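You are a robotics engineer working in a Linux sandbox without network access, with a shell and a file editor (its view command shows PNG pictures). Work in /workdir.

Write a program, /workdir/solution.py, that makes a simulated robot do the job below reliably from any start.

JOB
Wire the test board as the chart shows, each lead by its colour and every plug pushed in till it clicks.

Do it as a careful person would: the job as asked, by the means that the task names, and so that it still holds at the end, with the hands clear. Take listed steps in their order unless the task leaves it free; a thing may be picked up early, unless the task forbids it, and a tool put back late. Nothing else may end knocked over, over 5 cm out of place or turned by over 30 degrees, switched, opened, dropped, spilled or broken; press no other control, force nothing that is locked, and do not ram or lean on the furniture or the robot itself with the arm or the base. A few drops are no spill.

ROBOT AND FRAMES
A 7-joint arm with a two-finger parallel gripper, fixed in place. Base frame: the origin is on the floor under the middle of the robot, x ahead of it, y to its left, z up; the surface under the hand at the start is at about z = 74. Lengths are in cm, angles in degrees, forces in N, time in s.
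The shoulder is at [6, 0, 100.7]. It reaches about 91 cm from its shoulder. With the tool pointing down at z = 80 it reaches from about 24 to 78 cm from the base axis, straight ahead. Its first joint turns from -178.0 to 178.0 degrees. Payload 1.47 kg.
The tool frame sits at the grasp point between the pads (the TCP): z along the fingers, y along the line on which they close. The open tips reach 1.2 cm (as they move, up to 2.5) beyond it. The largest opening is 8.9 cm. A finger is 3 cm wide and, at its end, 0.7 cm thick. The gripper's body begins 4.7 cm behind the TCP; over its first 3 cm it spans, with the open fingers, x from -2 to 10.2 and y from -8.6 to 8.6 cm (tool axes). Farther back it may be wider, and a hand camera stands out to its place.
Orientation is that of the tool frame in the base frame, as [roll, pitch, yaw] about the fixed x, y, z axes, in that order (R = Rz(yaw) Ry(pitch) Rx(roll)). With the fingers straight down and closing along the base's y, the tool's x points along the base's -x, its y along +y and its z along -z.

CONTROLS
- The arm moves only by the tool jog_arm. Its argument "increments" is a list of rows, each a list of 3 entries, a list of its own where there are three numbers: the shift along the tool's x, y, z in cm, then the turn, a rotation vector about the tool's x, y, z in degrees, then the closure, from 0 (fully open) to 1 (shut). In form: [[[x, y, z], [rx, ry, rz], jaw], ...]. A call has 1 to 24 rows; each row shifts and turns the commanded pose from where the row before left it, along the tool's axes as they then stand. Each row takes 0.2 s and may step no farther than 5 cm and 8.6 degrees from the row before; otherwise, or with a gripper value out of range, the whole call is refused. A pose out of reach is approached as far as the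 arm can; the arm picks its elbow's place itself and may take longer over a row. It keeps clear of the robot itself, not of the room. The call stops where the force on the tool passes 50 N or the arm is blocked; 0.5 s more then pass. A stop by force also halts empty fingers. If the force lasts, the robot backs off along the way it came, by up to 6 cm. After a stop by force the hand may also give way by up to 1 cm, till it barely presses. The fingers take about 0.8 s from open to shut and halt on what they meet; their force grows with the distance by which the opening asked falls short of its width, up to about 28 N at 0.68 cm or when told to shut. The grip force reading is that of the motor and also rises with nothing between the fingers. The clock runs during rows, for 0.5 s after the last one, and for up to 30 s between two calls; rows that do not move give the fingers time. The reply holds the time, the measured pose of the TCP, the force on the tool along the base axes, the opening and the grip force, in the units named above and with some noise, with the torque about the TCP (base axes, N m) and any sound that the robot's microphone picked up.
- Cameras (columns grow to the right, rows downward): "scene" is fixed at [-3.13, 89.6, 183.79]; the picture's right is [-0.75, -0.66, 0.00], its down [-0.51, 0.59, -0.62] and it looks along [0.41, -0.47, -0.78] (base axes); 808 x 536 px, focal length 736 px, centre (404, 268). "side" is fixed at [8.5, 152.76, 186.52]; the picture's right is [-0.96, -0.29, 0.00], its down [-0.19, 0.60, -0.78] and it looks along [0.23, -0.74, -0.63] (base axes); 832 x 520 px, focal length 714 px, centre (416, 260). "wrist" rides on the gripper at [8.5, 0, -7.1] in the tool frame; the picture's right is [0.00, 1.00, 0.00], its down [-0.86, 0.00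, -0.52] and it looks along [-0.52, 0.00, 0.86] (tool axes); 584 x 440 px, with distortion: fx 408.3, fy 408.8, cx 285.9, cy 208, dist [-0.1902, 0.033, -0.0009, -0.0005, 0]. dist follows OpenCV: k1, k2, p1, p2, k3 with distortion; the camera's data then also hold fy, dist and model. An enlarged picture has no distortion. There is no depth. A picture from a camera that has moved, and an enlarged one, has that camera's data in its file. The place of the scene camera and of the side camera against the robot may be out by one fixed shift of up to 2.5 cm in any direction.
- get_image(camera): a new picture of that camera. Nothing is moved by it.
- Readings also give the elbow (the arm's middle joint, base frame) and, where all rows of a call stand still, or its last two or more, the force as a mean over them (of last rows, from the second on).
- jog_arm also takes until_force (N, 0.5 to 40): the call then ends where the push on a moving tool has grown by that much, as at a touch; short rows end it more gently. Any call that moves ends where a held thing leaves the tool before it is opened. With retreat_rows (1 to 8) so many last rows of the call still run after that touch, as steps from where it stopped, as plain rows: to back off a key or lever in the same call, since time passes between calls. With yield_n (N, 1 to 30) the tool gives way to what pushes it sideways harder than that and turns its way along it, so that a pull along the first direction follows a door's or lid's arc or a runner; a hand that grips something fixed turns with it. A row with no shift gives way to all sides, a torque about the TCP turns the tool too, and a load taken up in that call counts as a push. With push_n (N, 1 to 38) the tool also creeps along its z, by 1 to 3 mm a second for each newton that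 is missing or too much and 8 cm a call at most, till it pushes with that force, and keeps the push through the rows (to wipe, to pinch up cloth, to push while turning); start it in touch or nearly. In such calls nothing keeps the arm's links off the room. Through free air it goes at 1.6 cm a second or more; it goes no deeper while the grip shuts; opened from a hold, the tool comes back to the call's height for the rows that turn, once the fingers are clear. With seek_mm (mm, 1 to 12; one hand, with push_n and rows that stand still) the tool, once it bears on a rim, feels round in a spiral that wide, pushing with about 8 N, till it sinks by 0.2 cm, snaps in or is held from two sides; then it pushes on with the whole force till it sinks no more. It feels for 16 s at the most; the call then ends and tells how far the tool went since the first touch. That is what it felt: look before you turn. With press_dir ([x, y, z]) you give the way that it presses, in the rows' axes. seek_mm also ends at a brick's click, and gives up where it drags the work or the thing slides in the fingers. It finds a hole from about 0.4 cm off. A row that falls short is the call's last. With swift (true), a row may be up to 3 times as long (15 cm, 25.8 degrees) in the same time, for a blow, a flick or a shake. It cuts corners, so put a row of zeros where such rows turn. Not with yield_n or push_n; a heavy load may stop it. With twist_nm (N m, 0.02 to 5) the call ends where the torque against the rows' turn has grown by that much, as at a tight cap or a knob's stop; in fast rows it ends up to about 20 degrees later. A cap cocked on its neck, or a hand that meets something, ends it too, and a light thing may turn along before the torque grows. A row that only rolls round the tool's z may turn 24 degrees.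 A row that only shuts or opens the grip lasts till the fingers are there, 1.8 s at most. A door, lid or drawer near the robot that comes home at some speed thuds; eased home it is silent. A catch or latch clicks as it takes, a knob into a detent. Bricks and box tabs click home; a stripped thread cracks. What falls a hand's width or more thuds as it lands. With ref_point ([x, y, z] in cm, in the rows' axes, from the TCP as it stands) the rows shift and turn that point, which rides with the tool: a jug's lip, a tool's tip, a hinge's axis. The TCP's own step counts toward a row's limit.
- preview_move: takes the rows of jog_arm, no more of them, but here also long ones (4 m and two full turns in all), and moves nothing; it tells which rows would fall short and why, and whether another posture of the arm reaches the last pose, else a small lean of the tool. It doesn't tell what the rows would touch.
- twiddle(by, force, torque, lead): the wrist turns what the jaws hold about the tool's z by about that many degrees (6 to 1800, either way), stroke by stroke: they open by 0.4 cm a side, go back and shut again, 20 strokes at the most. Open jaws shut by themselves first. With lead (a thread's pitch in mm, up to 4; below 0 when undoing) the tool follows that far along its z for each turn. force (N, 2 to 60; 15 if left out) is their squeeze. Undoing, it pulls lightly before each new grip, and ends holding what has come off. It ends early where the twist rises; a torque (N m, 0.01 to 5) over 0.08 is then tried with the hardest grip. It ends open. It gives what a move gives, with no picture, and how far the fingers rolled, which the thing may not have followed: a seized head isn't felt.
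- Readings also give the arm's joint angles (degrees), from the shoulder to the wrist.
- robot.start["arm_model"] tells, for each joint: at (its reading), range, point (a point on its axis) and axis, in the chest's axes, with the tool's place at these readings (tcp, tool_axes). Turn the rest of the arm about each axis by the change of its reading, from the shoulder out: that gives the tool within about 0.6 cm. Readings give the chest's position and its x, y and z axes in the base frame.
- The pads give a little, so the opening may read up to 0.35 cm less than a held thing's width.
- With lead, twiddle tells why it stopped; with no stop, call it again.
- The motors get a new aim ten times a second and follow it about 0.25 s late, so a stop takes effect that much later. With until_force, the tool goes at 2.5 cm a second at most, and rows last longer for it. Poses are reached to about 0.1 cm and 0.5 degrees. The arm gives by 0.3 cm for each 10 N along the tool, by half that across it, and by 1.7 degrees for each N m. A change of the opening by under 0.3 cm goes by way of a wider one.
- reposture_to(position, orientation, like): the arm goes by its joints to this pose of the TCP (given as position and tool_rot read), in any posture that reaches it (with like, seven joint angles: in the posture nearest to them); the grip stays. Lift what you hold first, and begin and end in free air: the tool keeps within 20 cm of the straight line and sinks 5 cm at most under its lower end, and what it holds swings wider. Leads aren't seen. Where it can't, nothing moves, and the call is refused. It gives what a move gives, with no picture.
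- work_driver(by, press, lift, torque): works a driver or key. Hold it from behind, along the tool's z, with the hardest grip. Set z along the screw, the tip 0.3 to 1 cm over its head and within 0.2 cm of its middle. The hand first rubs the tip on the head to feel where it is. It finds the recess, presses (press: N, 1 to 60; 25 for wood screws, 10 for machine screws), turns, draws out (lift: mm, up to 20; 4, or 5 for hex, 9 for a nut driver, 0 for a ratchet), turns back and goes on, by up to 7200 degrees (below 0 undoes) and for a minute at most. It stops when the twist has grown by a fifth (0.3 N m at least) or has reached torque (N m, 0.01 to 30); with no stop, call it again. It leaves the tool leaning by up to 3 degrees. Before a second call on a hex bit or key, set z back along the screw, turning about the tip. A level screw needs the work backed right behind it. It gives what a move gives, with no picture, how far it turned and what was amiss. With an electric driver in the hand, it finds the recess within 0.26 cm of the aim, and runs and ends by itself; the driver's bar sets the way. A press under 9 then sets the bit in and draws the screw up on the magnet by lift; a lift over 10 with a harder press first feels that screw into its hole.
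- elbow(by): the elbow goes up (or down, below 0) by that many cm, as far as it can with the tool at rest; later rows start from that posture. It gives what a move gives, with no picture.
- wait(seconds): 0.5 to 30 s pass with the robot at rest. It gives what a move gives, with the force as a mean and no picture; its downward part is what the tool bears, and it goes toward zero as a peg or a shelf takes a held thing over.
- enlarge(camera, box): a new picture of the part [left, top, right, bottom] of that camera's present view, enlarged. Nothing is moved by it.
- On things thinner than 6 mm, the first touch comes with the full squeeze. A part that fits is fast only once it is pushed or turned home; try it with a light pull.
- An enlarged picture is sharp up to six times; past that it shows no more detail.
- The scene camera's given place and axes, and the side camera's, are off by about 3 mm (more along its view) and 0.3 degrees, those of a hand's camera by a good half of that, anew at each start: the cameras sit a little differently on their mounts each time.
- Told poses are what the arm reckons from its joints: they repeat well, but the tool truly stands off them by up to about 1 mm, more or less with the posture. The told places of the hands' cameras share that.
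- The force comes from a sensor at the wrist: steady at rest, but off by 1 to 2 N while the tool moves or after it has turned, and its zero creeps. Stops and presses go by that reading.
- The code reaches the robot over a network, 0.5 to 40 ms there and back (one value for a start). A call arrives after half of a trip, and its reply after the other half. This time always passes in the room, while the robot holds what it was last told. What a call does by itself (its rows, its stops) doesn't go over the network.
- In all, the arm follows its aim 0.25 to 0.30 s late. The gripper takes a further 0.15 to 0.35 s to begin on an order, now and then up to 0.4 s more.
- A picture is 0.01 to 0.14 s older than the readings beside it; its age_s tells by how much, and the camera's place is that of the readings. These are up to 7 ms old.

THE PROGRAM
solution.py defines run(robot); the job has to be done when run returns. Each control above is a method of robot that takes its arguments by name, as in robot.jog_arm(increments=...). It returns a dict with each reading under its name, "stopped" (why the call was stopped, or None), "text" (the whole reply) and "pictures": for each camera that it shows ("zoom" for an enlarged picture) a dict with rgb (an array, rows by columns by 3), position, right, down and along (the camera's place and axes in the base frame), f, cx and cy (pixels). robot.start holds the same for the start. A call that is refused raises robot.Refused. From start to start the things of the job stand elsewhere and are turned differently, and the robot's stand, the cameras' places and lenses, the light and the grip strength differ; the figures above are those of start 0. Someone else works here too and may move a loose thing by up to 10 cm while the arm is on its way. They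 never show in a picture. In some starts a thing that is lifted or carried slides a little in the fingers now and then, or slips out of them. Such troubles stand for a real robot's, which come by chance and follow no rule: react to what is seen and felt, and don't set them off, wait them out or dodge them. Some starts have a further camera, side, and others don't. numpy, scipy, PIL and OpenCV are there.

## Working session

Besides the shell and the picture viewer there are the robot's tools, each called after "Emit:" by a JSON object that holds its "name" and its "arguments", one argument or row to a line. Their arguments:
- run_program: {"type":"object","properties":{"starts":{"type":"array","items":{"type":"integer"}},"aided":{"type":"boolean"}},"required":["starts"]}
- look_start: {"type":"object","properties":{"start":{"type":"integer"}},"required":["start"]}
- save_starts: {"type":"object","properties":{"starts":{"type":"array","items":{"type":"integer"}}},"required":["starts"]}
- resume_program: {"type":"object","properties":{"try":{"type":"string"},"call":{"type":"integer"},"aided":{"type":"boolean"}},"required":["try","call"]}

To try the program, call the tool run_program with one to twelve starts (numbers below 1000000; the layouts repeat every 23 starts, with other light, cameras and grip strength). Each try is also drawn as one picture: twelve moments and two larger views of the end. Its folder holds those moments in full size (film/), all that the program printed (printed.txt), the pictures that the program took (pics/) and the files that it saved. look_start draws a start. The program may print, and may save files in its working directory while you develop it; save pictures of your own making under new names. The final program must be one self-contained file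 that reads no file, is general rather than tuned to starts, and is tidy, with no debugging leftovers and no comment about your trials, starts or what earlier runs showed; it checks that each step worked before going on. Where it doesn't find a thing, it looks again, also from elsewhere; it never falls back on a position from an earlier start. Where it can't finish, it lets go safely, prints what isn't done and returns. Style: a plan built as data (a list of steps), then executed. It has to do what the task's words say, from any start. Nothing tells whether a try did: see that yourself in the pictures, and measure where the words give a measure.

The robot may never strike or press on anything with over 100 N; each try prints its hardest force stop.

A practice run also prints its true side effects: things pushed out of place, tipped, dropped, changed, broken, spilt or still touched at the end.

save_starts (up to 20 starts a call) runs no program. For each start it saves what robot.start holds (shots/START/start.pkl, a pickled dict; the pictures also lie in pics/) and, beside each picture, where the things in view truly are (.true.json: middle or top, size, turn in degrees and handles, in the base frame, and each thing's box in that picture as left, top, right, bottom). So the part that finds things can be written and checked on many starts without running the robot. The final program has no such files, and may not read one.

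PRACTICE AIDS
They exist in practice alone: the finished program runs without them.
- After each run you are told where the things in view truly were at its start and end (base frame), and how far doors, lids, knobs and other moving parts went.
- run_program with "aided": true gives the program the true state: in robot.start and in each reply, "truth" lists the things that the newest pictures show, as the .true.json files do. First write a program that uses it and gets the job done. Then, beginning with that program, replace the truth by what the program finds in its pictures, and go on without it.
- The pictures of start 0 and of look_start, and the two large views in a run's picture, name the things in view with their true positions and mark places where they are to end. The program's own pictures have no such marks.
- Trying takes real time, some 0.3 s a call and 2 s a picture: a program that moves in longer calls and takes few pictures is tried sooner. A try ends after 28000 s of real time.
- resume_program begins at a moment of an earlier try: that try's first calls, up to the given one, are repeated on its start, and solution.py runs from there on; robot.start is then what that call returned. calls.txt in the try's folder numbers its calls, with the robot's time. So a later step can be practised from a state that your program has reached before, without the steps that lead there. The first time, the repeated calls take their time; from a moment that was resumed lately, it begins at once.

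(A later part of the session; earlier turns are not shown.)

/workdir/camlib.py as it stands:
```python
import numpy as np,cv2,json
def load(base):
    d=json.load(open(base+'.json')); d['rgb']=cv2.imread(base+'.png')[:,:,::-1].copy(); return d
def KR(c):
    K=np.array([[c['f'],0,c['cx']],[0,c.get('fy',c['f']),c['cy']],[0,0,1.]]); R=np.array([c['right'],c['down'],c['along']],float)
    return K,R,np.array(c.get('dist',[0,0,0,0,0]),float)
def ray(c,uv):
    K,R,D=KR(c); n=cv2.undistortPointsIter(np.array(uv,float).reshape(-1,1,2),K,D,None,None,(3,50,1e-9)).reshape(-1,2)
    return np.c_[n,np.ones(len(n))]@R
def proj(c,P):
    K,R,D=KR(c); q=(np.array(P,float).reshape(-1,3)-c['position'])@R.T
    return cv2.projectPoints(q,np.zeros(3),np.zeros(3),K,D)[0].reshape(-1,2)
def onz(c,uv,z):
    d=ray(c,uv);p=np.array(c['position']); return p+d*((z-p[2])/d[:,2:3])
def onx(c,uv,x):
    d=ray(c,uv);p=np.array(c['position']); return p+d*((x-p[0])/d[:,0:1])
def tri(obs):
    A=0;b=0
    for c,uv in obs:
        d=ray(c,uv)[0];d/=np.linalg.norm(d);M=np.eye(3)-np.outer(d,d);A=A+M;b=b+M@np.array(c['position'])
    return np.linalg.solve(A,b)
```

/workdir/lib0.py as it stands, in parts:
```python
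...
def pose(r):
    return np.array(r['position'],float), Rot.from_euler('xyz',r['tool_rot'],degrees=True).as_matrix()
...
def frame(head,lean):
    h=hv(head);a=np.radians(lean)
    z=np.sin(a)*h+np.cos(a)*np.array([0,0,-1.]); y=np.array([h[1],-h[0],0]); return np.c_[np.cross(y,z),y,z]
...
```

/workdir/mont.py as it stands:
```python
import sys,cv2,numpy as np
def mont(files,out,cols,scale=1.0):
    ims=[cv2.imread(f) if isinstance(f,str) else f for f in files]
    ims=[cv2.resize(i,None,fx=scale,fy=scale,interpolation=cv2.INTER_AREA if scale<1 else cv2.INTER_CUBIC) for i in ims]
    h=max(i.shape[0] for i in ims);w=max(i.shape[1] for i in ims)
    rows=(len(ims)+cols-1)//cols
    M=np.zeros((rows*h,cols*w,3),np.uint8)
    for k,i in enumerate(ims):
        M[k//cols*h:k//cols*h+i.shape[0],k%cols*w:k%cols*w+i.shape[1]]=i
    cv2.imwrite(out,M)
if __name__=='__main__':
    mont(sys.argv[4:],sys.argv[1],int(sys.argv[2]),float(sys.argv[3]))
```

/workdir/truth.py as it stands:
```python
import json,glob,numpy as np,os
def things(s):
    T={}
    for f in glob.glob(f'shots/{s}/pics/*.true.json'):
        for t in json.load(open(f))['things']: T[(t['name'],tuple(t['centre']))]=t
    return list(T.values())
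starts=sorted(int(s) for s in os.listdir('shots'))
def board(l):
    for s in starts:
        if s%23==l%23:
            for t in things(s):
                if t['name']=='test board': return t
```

View /workdir/v/a.png

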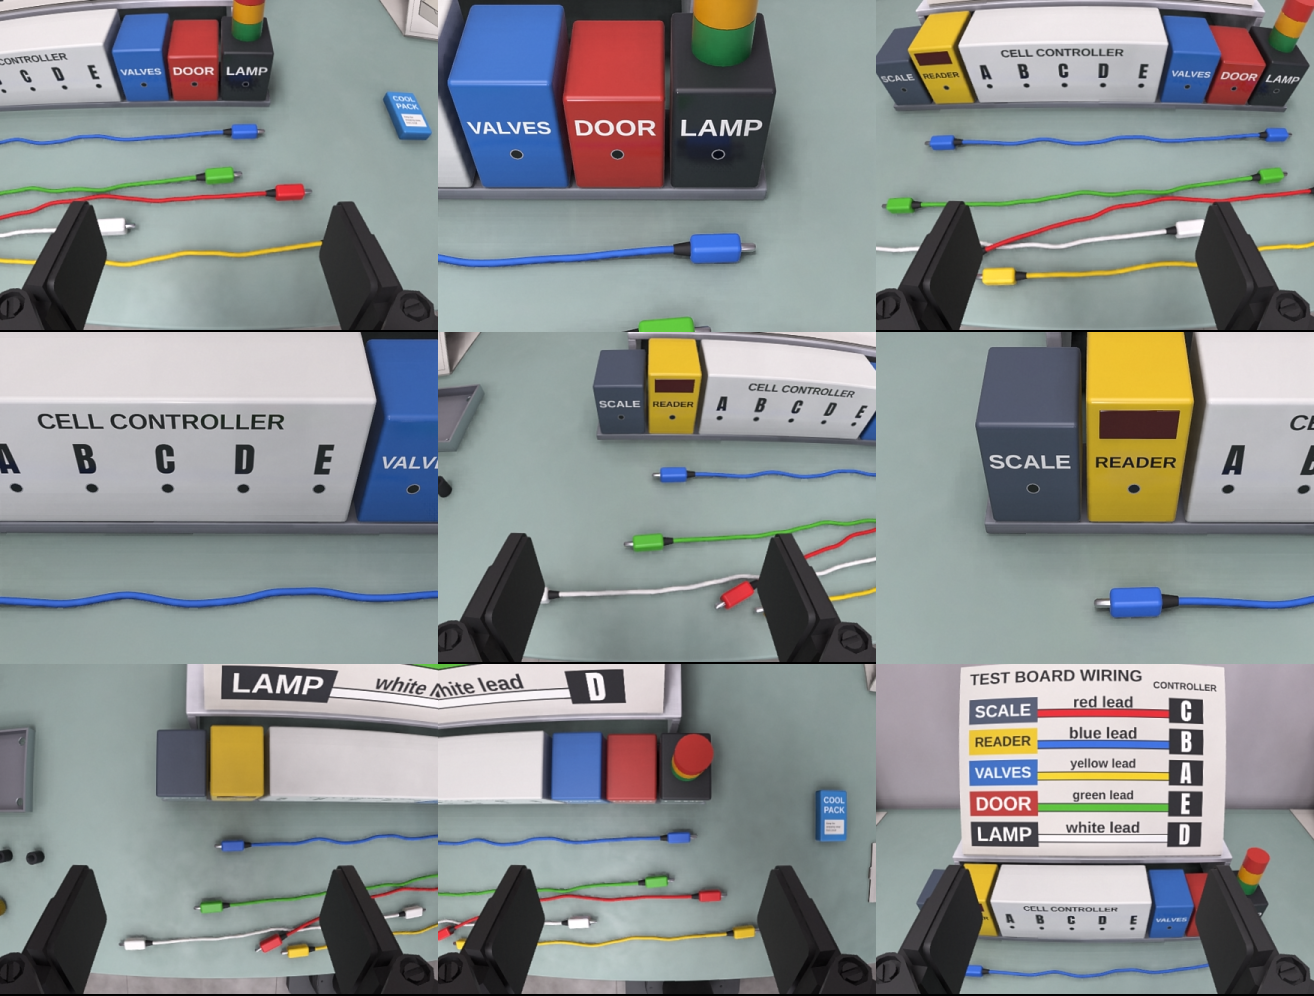

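View /workdir/v/b.png

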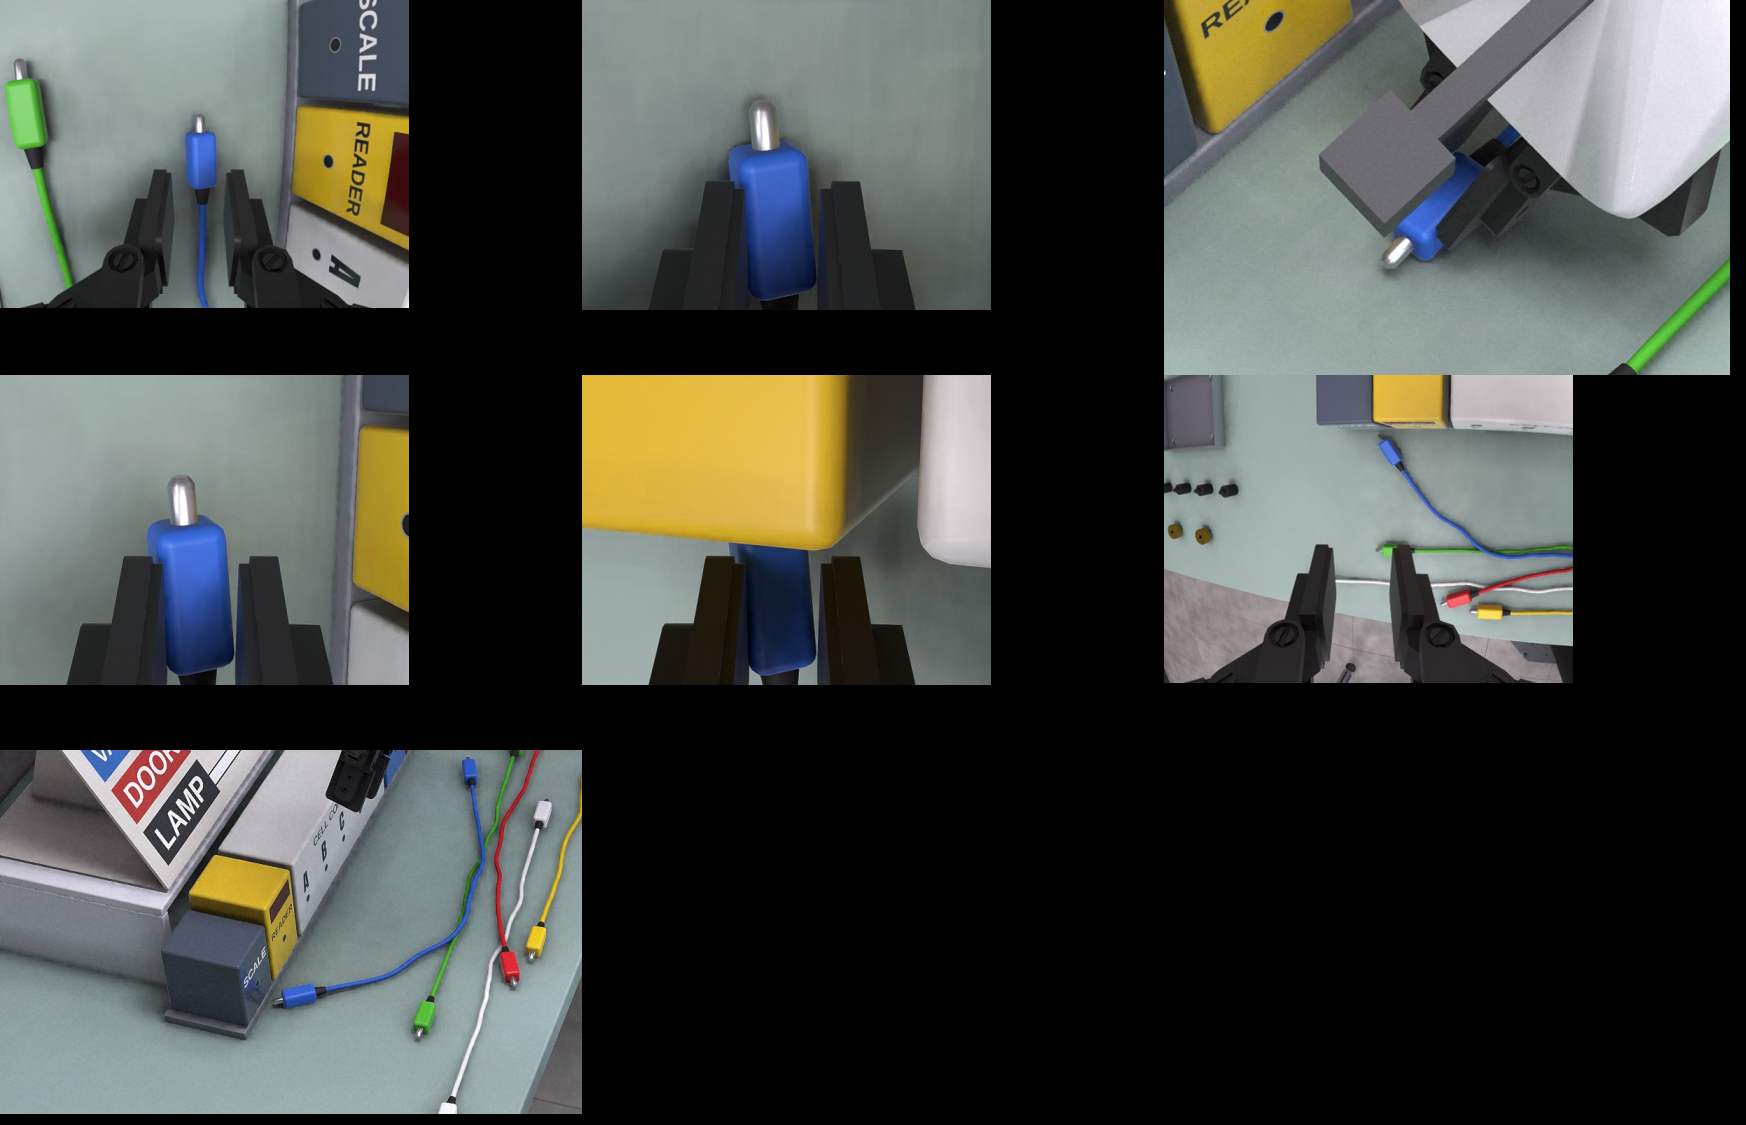

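```bash
cd /workdir; python3 - <<'E'
from camlib import *
from mont import mont
np.set_printoptions(precision=2,suppress=True)
R='runs/010_start0/pics/'
def rect(c,O,ex,ey,xs,ys,s):
    u,v=np.meshgrid(np.arange(xs[0],xs[1],1/s),np.arange(ys[0],ys[1],1/s))
    uv=proj(c,np.array(O)+u.reshape(-1,1)*ex+v.reshape(-1,1)*ey).reshape(*u.shape,2).astype(np.float32)
    im=cv2.remap(c['rgb'][:,:,::-1],uv[...,0],uv[...,1],cv2.INTER_CUBIC)
    for g in range(xs[0],xs[1]):
        cv2.line(im,((g-xs[0])*s,0),((g-xs[0])*s,8 if g%5 else 999),(0,255,255),1)
        if g%5==0: cv2.putText(im,str(g),((g-xs[0])*s,22),0,.45,(255,0,255))
    for g in range(ys[0],ys[1]):
        cv2.line(im,(0,(g-ys[0])*s),(8 if g%5 else 9999,(g-ys[0])*s),(0,255,255),1)
    return im
ims=[rect(load(R+'007_wrist'),[61.75,32,74],[0,-1,0],[0,0,-1],(-30,30),(-11,2),28)]
a=rect(load(R+'014_wrist'),[61.75,32,83],[0,-1,0],[-1,0,0],(-30,0),(-13,2),28);b=rect(load(R+'017_wrist'),[61.75,32,83],[0,-1,0],[-1,0,0],(0,30),(-13,2),28)
cv2.imwrite('v/a.png',np.vstack([ims[0],np.hstack([a,b])]))
w={n:load(R+n+'_wrist') for n in '004 007 011 014 017 019'.split()}
z={n:load(R+n+'_zoom') for n in '005 008 012'.split()}
k=1/.75
print('sockets',[tri([(z['005'],((x-438)*k,154*k)),(w['007'],((X-876)*k,Y*k))]) for x,X,Y in[(516,1187,86),(617,1231,88),(718,1273,90)]])
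print(tri([(z['012'],((1033-876)*k,(488-332)*k)),(w['007'],((902-876)*k,87*k))]),tri([(z['012'],((1133-876)*k,(488-332)*k)),(w['007'],((943-876)*k,86*k))]))
print('lamp top',tri([(w['017'],((693-438)*k,(750-664)*k)),(w['019'],((1257-876)*k,(856-664)*k))]))
print('chart LL',tri([(w['014'],((204)*k,(708-664)*k)),(w['019'],((963-876)*k,(853-664)*k))]))
print('chart LR',tri([(w['017'],((663-438)*k,(711-664)*k)),(w['019'],((1224-876)*k,(853-664)*k))]))
print('D',tri([(w['017'],((596-438)*k,(686-664)*k)),(w['019'],((1185-876)*k,(834-664)*k))]))
print('edge',onz(w['014'],[(219*k,(979-664)*k)],74))
sc=load(R+'000_scene');sd=load(R+'000_side')
print('chart top',tri([(sc,(119,127)),(sd,(183,160))]),tri([(sc,(316,11)),(sd,(278,91))]),tri([(sc,(203,283)),(sd,(268,295))]))
E
```

```text
sockets [array([61.91, 20.37, 77.97]), array([62.38, 14.41, 77.51]), array([62.56,  8.27, 77.38])]
[61.74 55.48 78.33] [61.52 49.62 78.44]
lamp top [65.83  8.41 88.71]
chart LL [70.88 52.91 84.7 ]
chart LR [70.67 10.89 85.04]
D [72.4  17.4  87.53]
edge [[36.43 51.19 74.  ]]
chart top [ 83.67  54.38 114.39] [ 86.65  10.89 109.48] [70.72 55.68 86.68]
```

View /workdir/v/a.png

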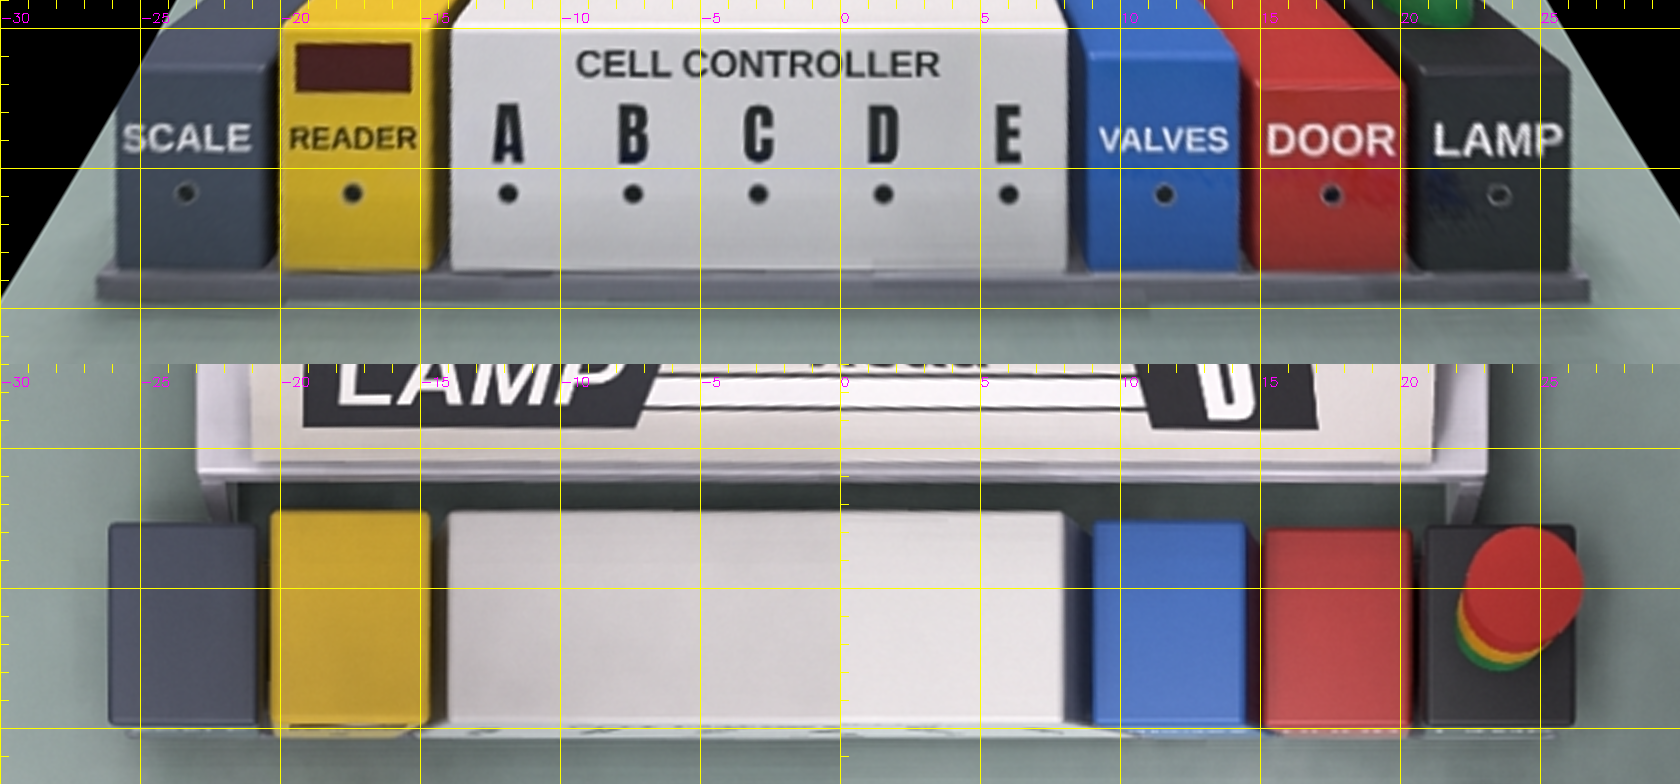

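```bash
cd /workdir; cat > t_finger.py <<'E'
from camlib import *
from truth import starts
import pickle
from lib0 import pose
np.set_printoptions(precision=3,suppress=True,linewidth=150)
out=[]
for s in starts:
    d=pickle.load(open(f'shots/{s}/start.pkl','rb')); c=d['pictures']['wrist']; p,R=pose(d)
    cp=R.T@(c['position']-p); ax=np.array([c['right'],c['down'],c['along']])@R
    c2=dict(c,position=cp,right=ax[0],down=ax[1],along=ax[2])
    g=c['rgb'].astype(np.float32).mean(2); row=[]
    for sg in(-1,1):
        # rectify on the plane x=1.55
        y,z=np.meshgrid(np.arange(4.0,6.2,.02),np.arange(2.2,0,-.02))
        uv=proj(c2,np.c_[np.full(y.size,1.55),sg*y.ravel(),z.ravel()]).reshape(*y.shape,2).astype(np.float32)
        im=cv2.GaussianBlur(cv2.remap(g,uv[...,0],uv[...,1],cv2.INTER_LINEAR),(0,0),1.5)
        col=im[:,38:52].mean(1); i=np.argmin(np.gradient(col)); r=im[i+12:i+32].mean(0); j=40+np.argmax(np.gradient(r)[40:])
        row+=[z[i,0],y[0,j],col[max(i-8,0)]-col[min(i+8,len(col)-1)]]
    out.append(row+[d['opening']])
    if s<6: print(s,cp,ax[2],c['f'],c['cx'],c['cy'],c['dist'],c['rgb'].shape,np.array(row))
o=np.array(out); k=(o[:,2]>50)&(o[:,5]>50); o=o[k]; print(k.sum(),np.median(o,0),o.std(0)); print('lat',((o[:,1]-o[:,4])/2).std(),'span',((o[:,1]+o[:,4])/2).std(),'dz',(o[:,0]-o[:,3]).std())
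E
python3 t_finger.py
```

```text
0 [ 8.5   -0.095 -7.07 ] [-0.517  0.     0.856] 408.3 285.9 208.0 [-0.19   0.033 -0.001 -0.001  0.   ] (440, 584, 3) [  1.26    5.32   94.214   1.24    5.    140.638]
1 [ 8.59  0.01 -7.05] [-0.517 -0.001  0.856] 408.3 285.9 208.0 [-0.19   0.033 -0.001 -0.001  0.   ] (440, 584, 3) [  1.3     5.32   95.071   1.26    5.22  123.012]
2 [ 8.54 -0.05 -7.09] [-0.517 -0.001  0.856] 408.3 285.9 208.0 [-0.19   0.033 -0.001 -0.001  0.   ] (440, 584, 3) [  1.48    5.3    42.172   1.44    5.16  113.403]
3 [ 8.6  -0.02 -7.09] [-0.516 -0.001  0.857] 408.3 285.9 208.0 [-0.19   0.033 -0.001 -0.001  0.   ] (440, 584, 3) [ 1.12   5.78  61.944  1.04   5.2   66.196]
4 [ 8.49  -0.125 -7.08 ] [-0.517  0.     0.856] 408.3 285.9 208.0 [-0.19   0.033 -0.001 -0.001  0.   ] (440, 584, 3) [  1.      5.4    70.754   0.98    4.94  102.686]
5 [ 8.5  -0.07 -7.08] [-0.516  0.     0.856] 408.3 285.9 208.0 [-0.19   0.033 -0.001 -0.001  0.   ] (440, 584, 3) [  1.24    5.32   92.626   1.26    5.2   142.823]
43 [  1.04    5.26   88.367   1.06    5.12  122.974   8.88 ] [ 0.211  0.192 31.833  0.219  0.193 36.151  0.006]
lat 0.14525894894932942 span 0.12612672295502694 dz 0.06864838968370272
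```

```bash
mkdir -p /workdir/src; cd /workdir/src; cat > a_head.py <<'E'
"""Wire the test board: join each device to its controller socket with the lead of its colour.

Lengths are in cm, angles in degrees, forces in N. Once the board is found, everything is
reckoned in its frame: the origin is on the table under the middle of its face, x leads into
the board, y to the left along it, z up. A plug's frame sits in its body, with x toward the pin.
"""
import itertools
from dataclasses import dataclass, field

import cv2
import numpy as np
from scipy import ndimage
from scipy.optimize import least_squares
from scipy.spatial.transform import Rotation

# The board: each socket's place along it, and its blocks as (right end, left end, height, colour).
SOCKETS = {"SCALE": 23.6, "READER": 17.6, "A": 12.0, "B": 7.5, "C": 3.0, "D": -1.5, "E": -6.0,
           "VALVES": -11.6, "DOOR": -17.6, "LAMP": -23.6}
SOCKET_HEIGHT = 3.95
BLOCKS = {"SCALE": (20.8, 26.4, 8.4, "dark"), "READER": (14.8, 20.4, 10.2, "yellow"),
          "CONTROLLER": (-8.0, 14.0, 9.8, "white"), "VALVES": (-14.4, -8.8, 9.0, "blue"),
          "DOOR": (-20.4, -14.8, 7.8, "red"), "LAMP": (-26.4, -20.8, 8.4, "dark")}
BLOCK_DEPTH = 7.0
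BASE_PLATE = ((-0.5, -27.0, 0.0), (7.5, 27.0, 1.1))
LAMP_TOWER = ((1.8, -25.4, 0.0), (5.4, -21.8, 15.0))
CHART_STAND = ((8.3, -23.0, 0.0), (30.0, 23.0, 14.0))
TABLE_HEIGHT_GUESS = 74.0

# The leads.
COLOURS = ("red", "yellow", "green", "blue", "white")
HUES = {"red": 0.0, "yellow": 42.0, "green": 108.0, "blue": 222.0}
BODY = np.array([1.5, 0.7, 0.7])  # half sizes
BODY_ROUNDING = 0.22
PIN_LENGTH, PIN_RADIUS = 0.9, 0.28
BOOT_LENGTH, BOOT_RADIUS = 1.0, 0.42
CABLE_LENGTH, CABLE_RADIUS = 36.0, 0.21

# The hand, in the tool frame.
FULL_OPENING = 8.9
FINGER_TIP, FINGER_HALF_WIDTH, FINGER_THICKNESS = 2.45, 1.55, 0.7

X, Y, Z = np.eye(3)


class Trouble(Exception):
    """A step did not work out."""


# ---------------------------------------------------------------- geometry

def unit(v):
    return v / np.linalg.norm(v, axis=-1, keepdims=True)


def turn(axis, degrees):
    """The rotation matrix about a unit axis."""
    return cv2.Rodrigues(np.asarray(axis, float) * np.radians(degrees))[0]


def hand_axes(heading, lean, roll=0.0):
    """Tool axes with the fingers down and the camera ahead; a lean swings the tips forward."""
    return turn(Z, heading) @ turn(X, roll) @ turn(Y, -lean) @ np.diag([1.0, -1.0, -1.0])


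def grid(xs, ys, zs):
    """All points with these coordinates, as an array of shape (len(xs), len(ys), len(zs), 3)."""
    return np.stack(np.meshgrid(xs, ys, zs, indexing="ij"), axis=-1).astype(float)


def box_corners(box):
    return grid(*zip(*box)).reshape(-1, 3)


def box_distance(points, box):
    """The distance of each point from an axis-parallel box; below zero inside it."""
    beyond = np.maximum(np.array(box[0]) - points, points - np.array(box[1]))
    return np.linalg.norm(np.maximum(beyond, 0), axis=-1) + np.minimum(beyond.max(axis=-1), 0)


@dataclass
class Pose:
    p: np.ndarray = field(default_factory=lambda: np.zeros(3))
    R: np.ndarray = field(default_factory=lambda: np.eye(3))

    def __matmul__(self, other):
        return Pose(self.p + self.R @ other.p, self.R @ other.R)

    def inverse(self):
        return Pose(-self.R.T @ self.p, self.R.T)

    def apply(self, points):
        return np.asarray(points) @ self.R.T + self.p

    def local(self, points):
        return (np.asarray(points) - self.p) @ self.R

    def shifted(self, shift):
        return Pose(self.p + shift, self.R)

    @property
    def heading(self):
        return np.degrees(np.arctan2(self.R[1, 0], self.R[0, 0]))

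    @property
    def pitch(self):
        return np.degrees(np.arcsin(self.R[2, 0]))


BOARD_BOXES = [((0.0, right, 0.0), (BLOCK_DEPTH, left, height))
               for right, left, height, _ in BLOCKS.values()] + [BASE_PLATE, LAMP_TOWER, CHART_STAND]


def seat(socket):
    """The pose of a plug that is pushed home in this socket."""
    return Pose(np.array([-BODY[0], SOCKETS[socket], SOCKET_HEIGHT]))


E
cat > b_view.py <<'E'
# ---------------------------------------------------------------- pictures

class View:
    """A picture with its camera, whose pose is given in some frame."""

    def __init__(self, picture, frame=Pose(), offset=np.zeros(3)):
        axes = np.array([picture["right"], picture["down"], picture["along"]], float).T
        self.camera = frame.inverse() @ Pose(np.array(picture["position"]) + axes @ offset, axes)
        self.rgb = np.asarray(picture["rgb"], np.float32)
        self.K = np.array([[picture["f"], 0, picture["cx"]],
                           [0, picture.get("fy", picture["f"]), picture["cy"]], [0, 0, 1.0]])
        self.dist = np.array(picture.get("dist", np.zeros(5)), float)

    def project(self, points):
        q = self.camera.local(points)
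        x, y = np.moveaxis(q[..., :2] / np.maximum(q[..., 2:], 1e-3), -1, 0)
        k1, k2, p1, p2, k3 = self.dist
        r2 = np.minimum(x * x + y * y, 2.0)
        radial = 1 + r2 * (k1 + r2 * (k2 + r2 * k3))
        u = x * radial + 2 * p1 * x * y + p2 * (r2 + 2 * x * x)
        v = y * radial + 2 * p2 * x * y + p1 * (r2 + 2 * y * y)
        pixels = np.stack([u, v], axis=-1) * self.K.diagonal()[:2] + self.K[:2, 2]
        return np.clip(pixels, -1e4, 1e4)

    def sample(self, image, points, outside=np.nan):
        """The values of a one-channel image where these points appear."""
        u, v = np.moveaxis(self.project(points), -1, 0)
        return ndimage.map_coordinates(image, [v, u], order=1, cval=outside, output=np.float32)

    def rays(self, pixels):
        flat = cv2.undistortPoints(np.asarray(pixels, float).reshape(-1, 1, 2), self.K, self.dist)
        return np.c_[flat.reshape(-1, 2), np.ones(len(flat))] @ self.camera.R.T

    def cover(self, point_sets):
        """A mask of the pixels that the convex hulls of these point sets cover."""
        mask = np.zeros(self.rgb.shape[:2], np.uint8)
        for points in point_sets:
            cv2.fillConvexPoly(mask, cv2.convexHull(np.round(self.project(points)).astype(np.int32)), 1)
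        return mask > 0


def smooth(image, sigma):
    return cv2.GaussianBlur(np.asarray(image, np.float32), (0, 0), sigma)


def ramp(values, low, high):
    return np.clip((values - low) / (high - low), 0, 1).astype(np.float32)


def hue_maps(rgb):
    """How surely each pixel has each strong colour, and its saturation; rgb is near 1 for white."""
    hue, saturation, value = cv2.split(cv2.cvtColor(np.asarray(rgb, np.float32), cv2.COLOR_RGB2HSV))
    strong = ramp(saturation, 0.3, 0.55) * ramp(value, 0.12, 0.25)
    maps = {colour: strong * ramp(np.abs((hue - middle + 180) % 360 - 180), 26, 18)
            for colour, middle in HUES.items()}
    return maps, saturation, value


def plain_colour_maps(view):
    """Colour maps that need nothing but the picture."""
    maps, saturation, value = hue_maps(smooth(view.rgb, 0.7) / 255)
    level = np.median(value)
    maps["white"] = ramp(saturation, 0.25, 0.15) * ramp(value, min(0.9 * level, 0.55), min(1.2 * level, 0.7))
    maps["dark"] = ramp(value, 0.85 * level, 0.65 * level) * ramp(saturation, 0.6, 0.45)
    return maps


E
cat > c_board.py <<'E'
# ---------------------------------------------------------------- finding the board

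def match_block_tops(views, around, span, cell, headings):
    """Search near a pose for the row of coloured block tops; returns (score, board pose)."""
    maps = [plain_colour_maps(view) for view in views]
    reach = int(28 / cell)
    steps = np.arange(-int(span / cell) - reach, int(span / cell) + reach + 1) * cell
    offsets = grid(*[np.arange(-reach, reach + 1) * cell] * 2, [0.0])[:, :, 0]
    tops = []
    for _, _, height, colour in BLOCKS.values():
        points = around.apply(grid(steps, steps, [height])[:, :, 0])
        tops.append(np.max([v.sample(m[colour], points, 0.0) for v, m in zip(views, maps)], axis=0))
    best = (0.0, around)
    for heading in headings:
        x, y, _ = np.moveaxis(offsets @ turn(Z, heading), -1, 0)
        total = 0.0
        for top, (right, left, _, colour) in zip(tops, BLOCKS.values()):
            inside = (x > 0) & (x < BLOCK_DEPTH) & (y > right) & (y < left)
            share = cv2.matchTemplate(top, (inside / inside.sum()).astype(np.float32), cv2.TM_CCORR)
            if colour != "dark":
                behind = (x > BLOCK_DEPTH) & (x < BLOCK_DEPTH + 1.5) & (y > right) & (y < left)
                share -= 0.3 * cv2.matchTemplate(top, (behind / behind.sum()).astype(np.float32), cv2.TM_CCORR)
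            total = total + np.log(np.maximum(share, 0) + (0.5 if colour == "dark" else 0.05))
        i, j = np.unravel_index(np.argmax(total), total.shape)
        score = np.exp(total[i, j] / len(BLOCKS))
        if score > best[0]:
            best = (score, around @ Pose(np.array([steps[i + reach], steps[j + reach], 0.0]), turn(Z, heading)))
    return best


E
cd ..; cat > t_coarse.py <<'E'
exec(''.join(open(f'src/{n}.py').read() for n in ['a_head','b_view','c_board']))
from truth import *
import pickle,time
for s in starts:
    d=pickle.load(open(f'shots/{s}/start.pkl','rb')); b=board(s); o=[]
    for cam in ['scene','side']:
        t=time.time()
        sc,P=match_block_tops([View(d['pictures'][cam])],Pose(np.array([6,0,74.])),90,1.0,np.arange(-180,180,4))
        e=''
        if b:
            a=b['yaw']+90; T=Pose(np.r_[b['centre'][:2],74],turn(Z,a))@Pose(np.array([-3.5,0,0])); E=T.inverse()@P; e='%5.1f %5.1f %4.0f'%(*E.p[:2],E.heading)
        o.append('%.2f %s'%(sc,e or P.p.round().tolist()+[round(P.heading)]))
    print(s,' | '.join(o),end='\n' if s%2 else '   ##  ')
print(time.time()-t)
E
python3 t_coarse.py
```

```text
0 1.06  -0.2   1.0    0 | 0.97   0.8   1.0    0   ##  1 0.95  -0.6  -1.4    1 | 0.96  -0.6   0.6   -3
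2 0.96  -0.9   0.7   -4 | 0.95   0.1  -0.3    0   ##  3 1.06  -0.9   0.2    0 | 1.00   0.1  -0.8    0
4 1.03  -0.1   1.9   -1 | 1.03   0.9   1.8   -1   ##  5 1.05   1.3   1.7    0 | 0.98   0.3  -0.3    0
6 1.04  -1.6   0.5   -1 | 1.03  -2.6   0.5   -1   ##  7 1.00   0.4   0.2    0 | 0.87   0.4  -0.8    0
8 1.04  -1.7   2.2   -2 | 1.00  -0.6   0.3    2   ##  9 1.03  -0.7  -1.1    0 | 0.91  -2.7  -1.1    0
10 1.06  -1.0  -0.2    1 | 0.99  -1.0   1.8    1   ##  11 0.97   0.2   0.5   -1 | 0.94   0.2  -1.5   -1
12 1.06  -1.0   0.2    2 | 1.08   0.1  -1.7    2   ##  13 1.07   0.3   0.3   -1 | 1.09   0.3  -0.7   -1
14 0.98  -1.7  -1.0    0 | 1.05  -0.7   0.0    0   ##  15 1.02  -1.7  -0.3   -1 | 1.00  -1.7  -0.3   -1
16 1.02  -0.5  -0.5    1 | 0.99  -1.2   0.2    1   ##  17 1.04   1.0   1.8    1 | 1.03   0.0  -0.3    1
18 0.99 [61.0, 19.0, 74.0, 0] | 1.01 [61.0, 20.0, 74.0, 0]   ##  19 0.98 [55.0, -30.0, 74.0, -44] | 0.99 [55.0, -30.0, 74.0, -44]
20 0.98   0.0   0.2    1 | 0.79  -1.0  -1.8    9   ##  21 0.98  -1.6   2.1    2 | 0.93  -1.5  -0.7    2
22 0.97  -0.8   1.5   -1 | 1.06  -0.8   1.5   -1   ##  23 0.99  -2.2   1.0    0 | 1.01  -1.2   0.0    0
24 1.02  -0.6  -1.4    1 | 0.96   0.4  -0.4   -3   ##  25 1.07  -0.9   1.7    0 | 1.05  -0.9  -0.3    0
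26 1.07  -0.9   0.2    0 | 1.04   0.1  -0.8    0   ##  27 1.01   0.9   1.8   -1 | 1.00  -0.1  -0.1   -1
28 1.02  -2.7   0.7    0 | 0.97  -0.7  -1.3    0   ##  29 1.03  -0.6   0.5   -1 | 1.02  -0.6   1.5   -1
30 1.03  -2.6   1.2    0 | 1.01  -1.6   1.2    0   ##  31 1.02  -0.5  -1.7    2 | 1.04   0.4   0.3    2
32 1.03  -1.7  -1.1    0 | 0.98  -1.7   0.9    0   ##  33 1.04  -1.0   1.8    1 | 1.01  -2.0  -0.2    1
34 1.05   1.2   1.4   -1 | 1.07   0.2   0.5   -1   ##  35 0.95  -0.0   0.3    2 | 1.05  -0.0   0.3    2
36 1.06   0.3   0.3   -1 | 1.01   0.3   0.3   -1   ##  37 1.06  -0.7   1.0    0 | 1.03  -0.7   0.0    0
38 1.03  -0.2  -0.2   -1 | 1.01  -0.2  -0.2   -1   ##  39 0.98  -1.9  -1.9    1 | 0.97  -1.2   0.2    1
40 1.09  -1.0  -0.3    1 | 0.96  -1.0   0.7    1   ##  41 1.03 [60.0, 19.0, 74.0, 0] | 1.03 [60.0, 20.0, 74.0, 0]
42 1.01 [57.0, -29.0, 74.0, -48] | 0.95 [55.0, -30.0, 74.0, -44]   ##  43 1.00   0.0   2.2   -3 | 1.03   0.0   2.2    1
44 0.94   0.6   1.4   -2 | 0.82  -0.1  -0.7    2   ##  45 1.08   0.2  -0.5   -1 | 1.05   0.2   1.5   -1
47 0.93  -0.6  -0.4    1 | 1.00   0.4   1.6    1
55 0.97   0.3  -1.1    0 | 1.00   0.3  -0.1    0
56 1.02  -1.0   0.8    1 | 1.04  -1.0   0.8    1   ##  58 1.01  -2.0  -0.8    2 | 0.90   0.1  -2.7    2   ##  59 0.94  -0.7  -0.7   -1 | 1.01   0.3   1.3   -1
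64 0.99 [59.0, 22.0, 74.0, 0] | 1.01 [59.0, 20.0, 74.0, 0]   ##  65 0.98 [56.0, -29.0, 74.0, -48] | 1.04 [56.0, -30.0, 74.0, -48]
67 0.97  -0.8  -0.0    2 | 0.90  -1.5  -0.7    2
68 1.05  -0.8  -1.5   -1 | 1.00  -0.8  -1.5   -1   ##  70 1.02   0.4   0.6    1 | 1.01   1.4  -0.5    1   ##  78 1.05  -0.7   0.9    0 | 1.03  -0.7   1.9    0   ##  79 1.03   0.0  -0.2    1 | 1.05   0.0  -0.2    1
81 1.02  -1.0   1.2    2 | 1.01  -0.0   1.3    2
82 0.96  -0.7   1.3   -1 | 1.04  -1.7   2.3   -1   ##  1.7650847434997559
```

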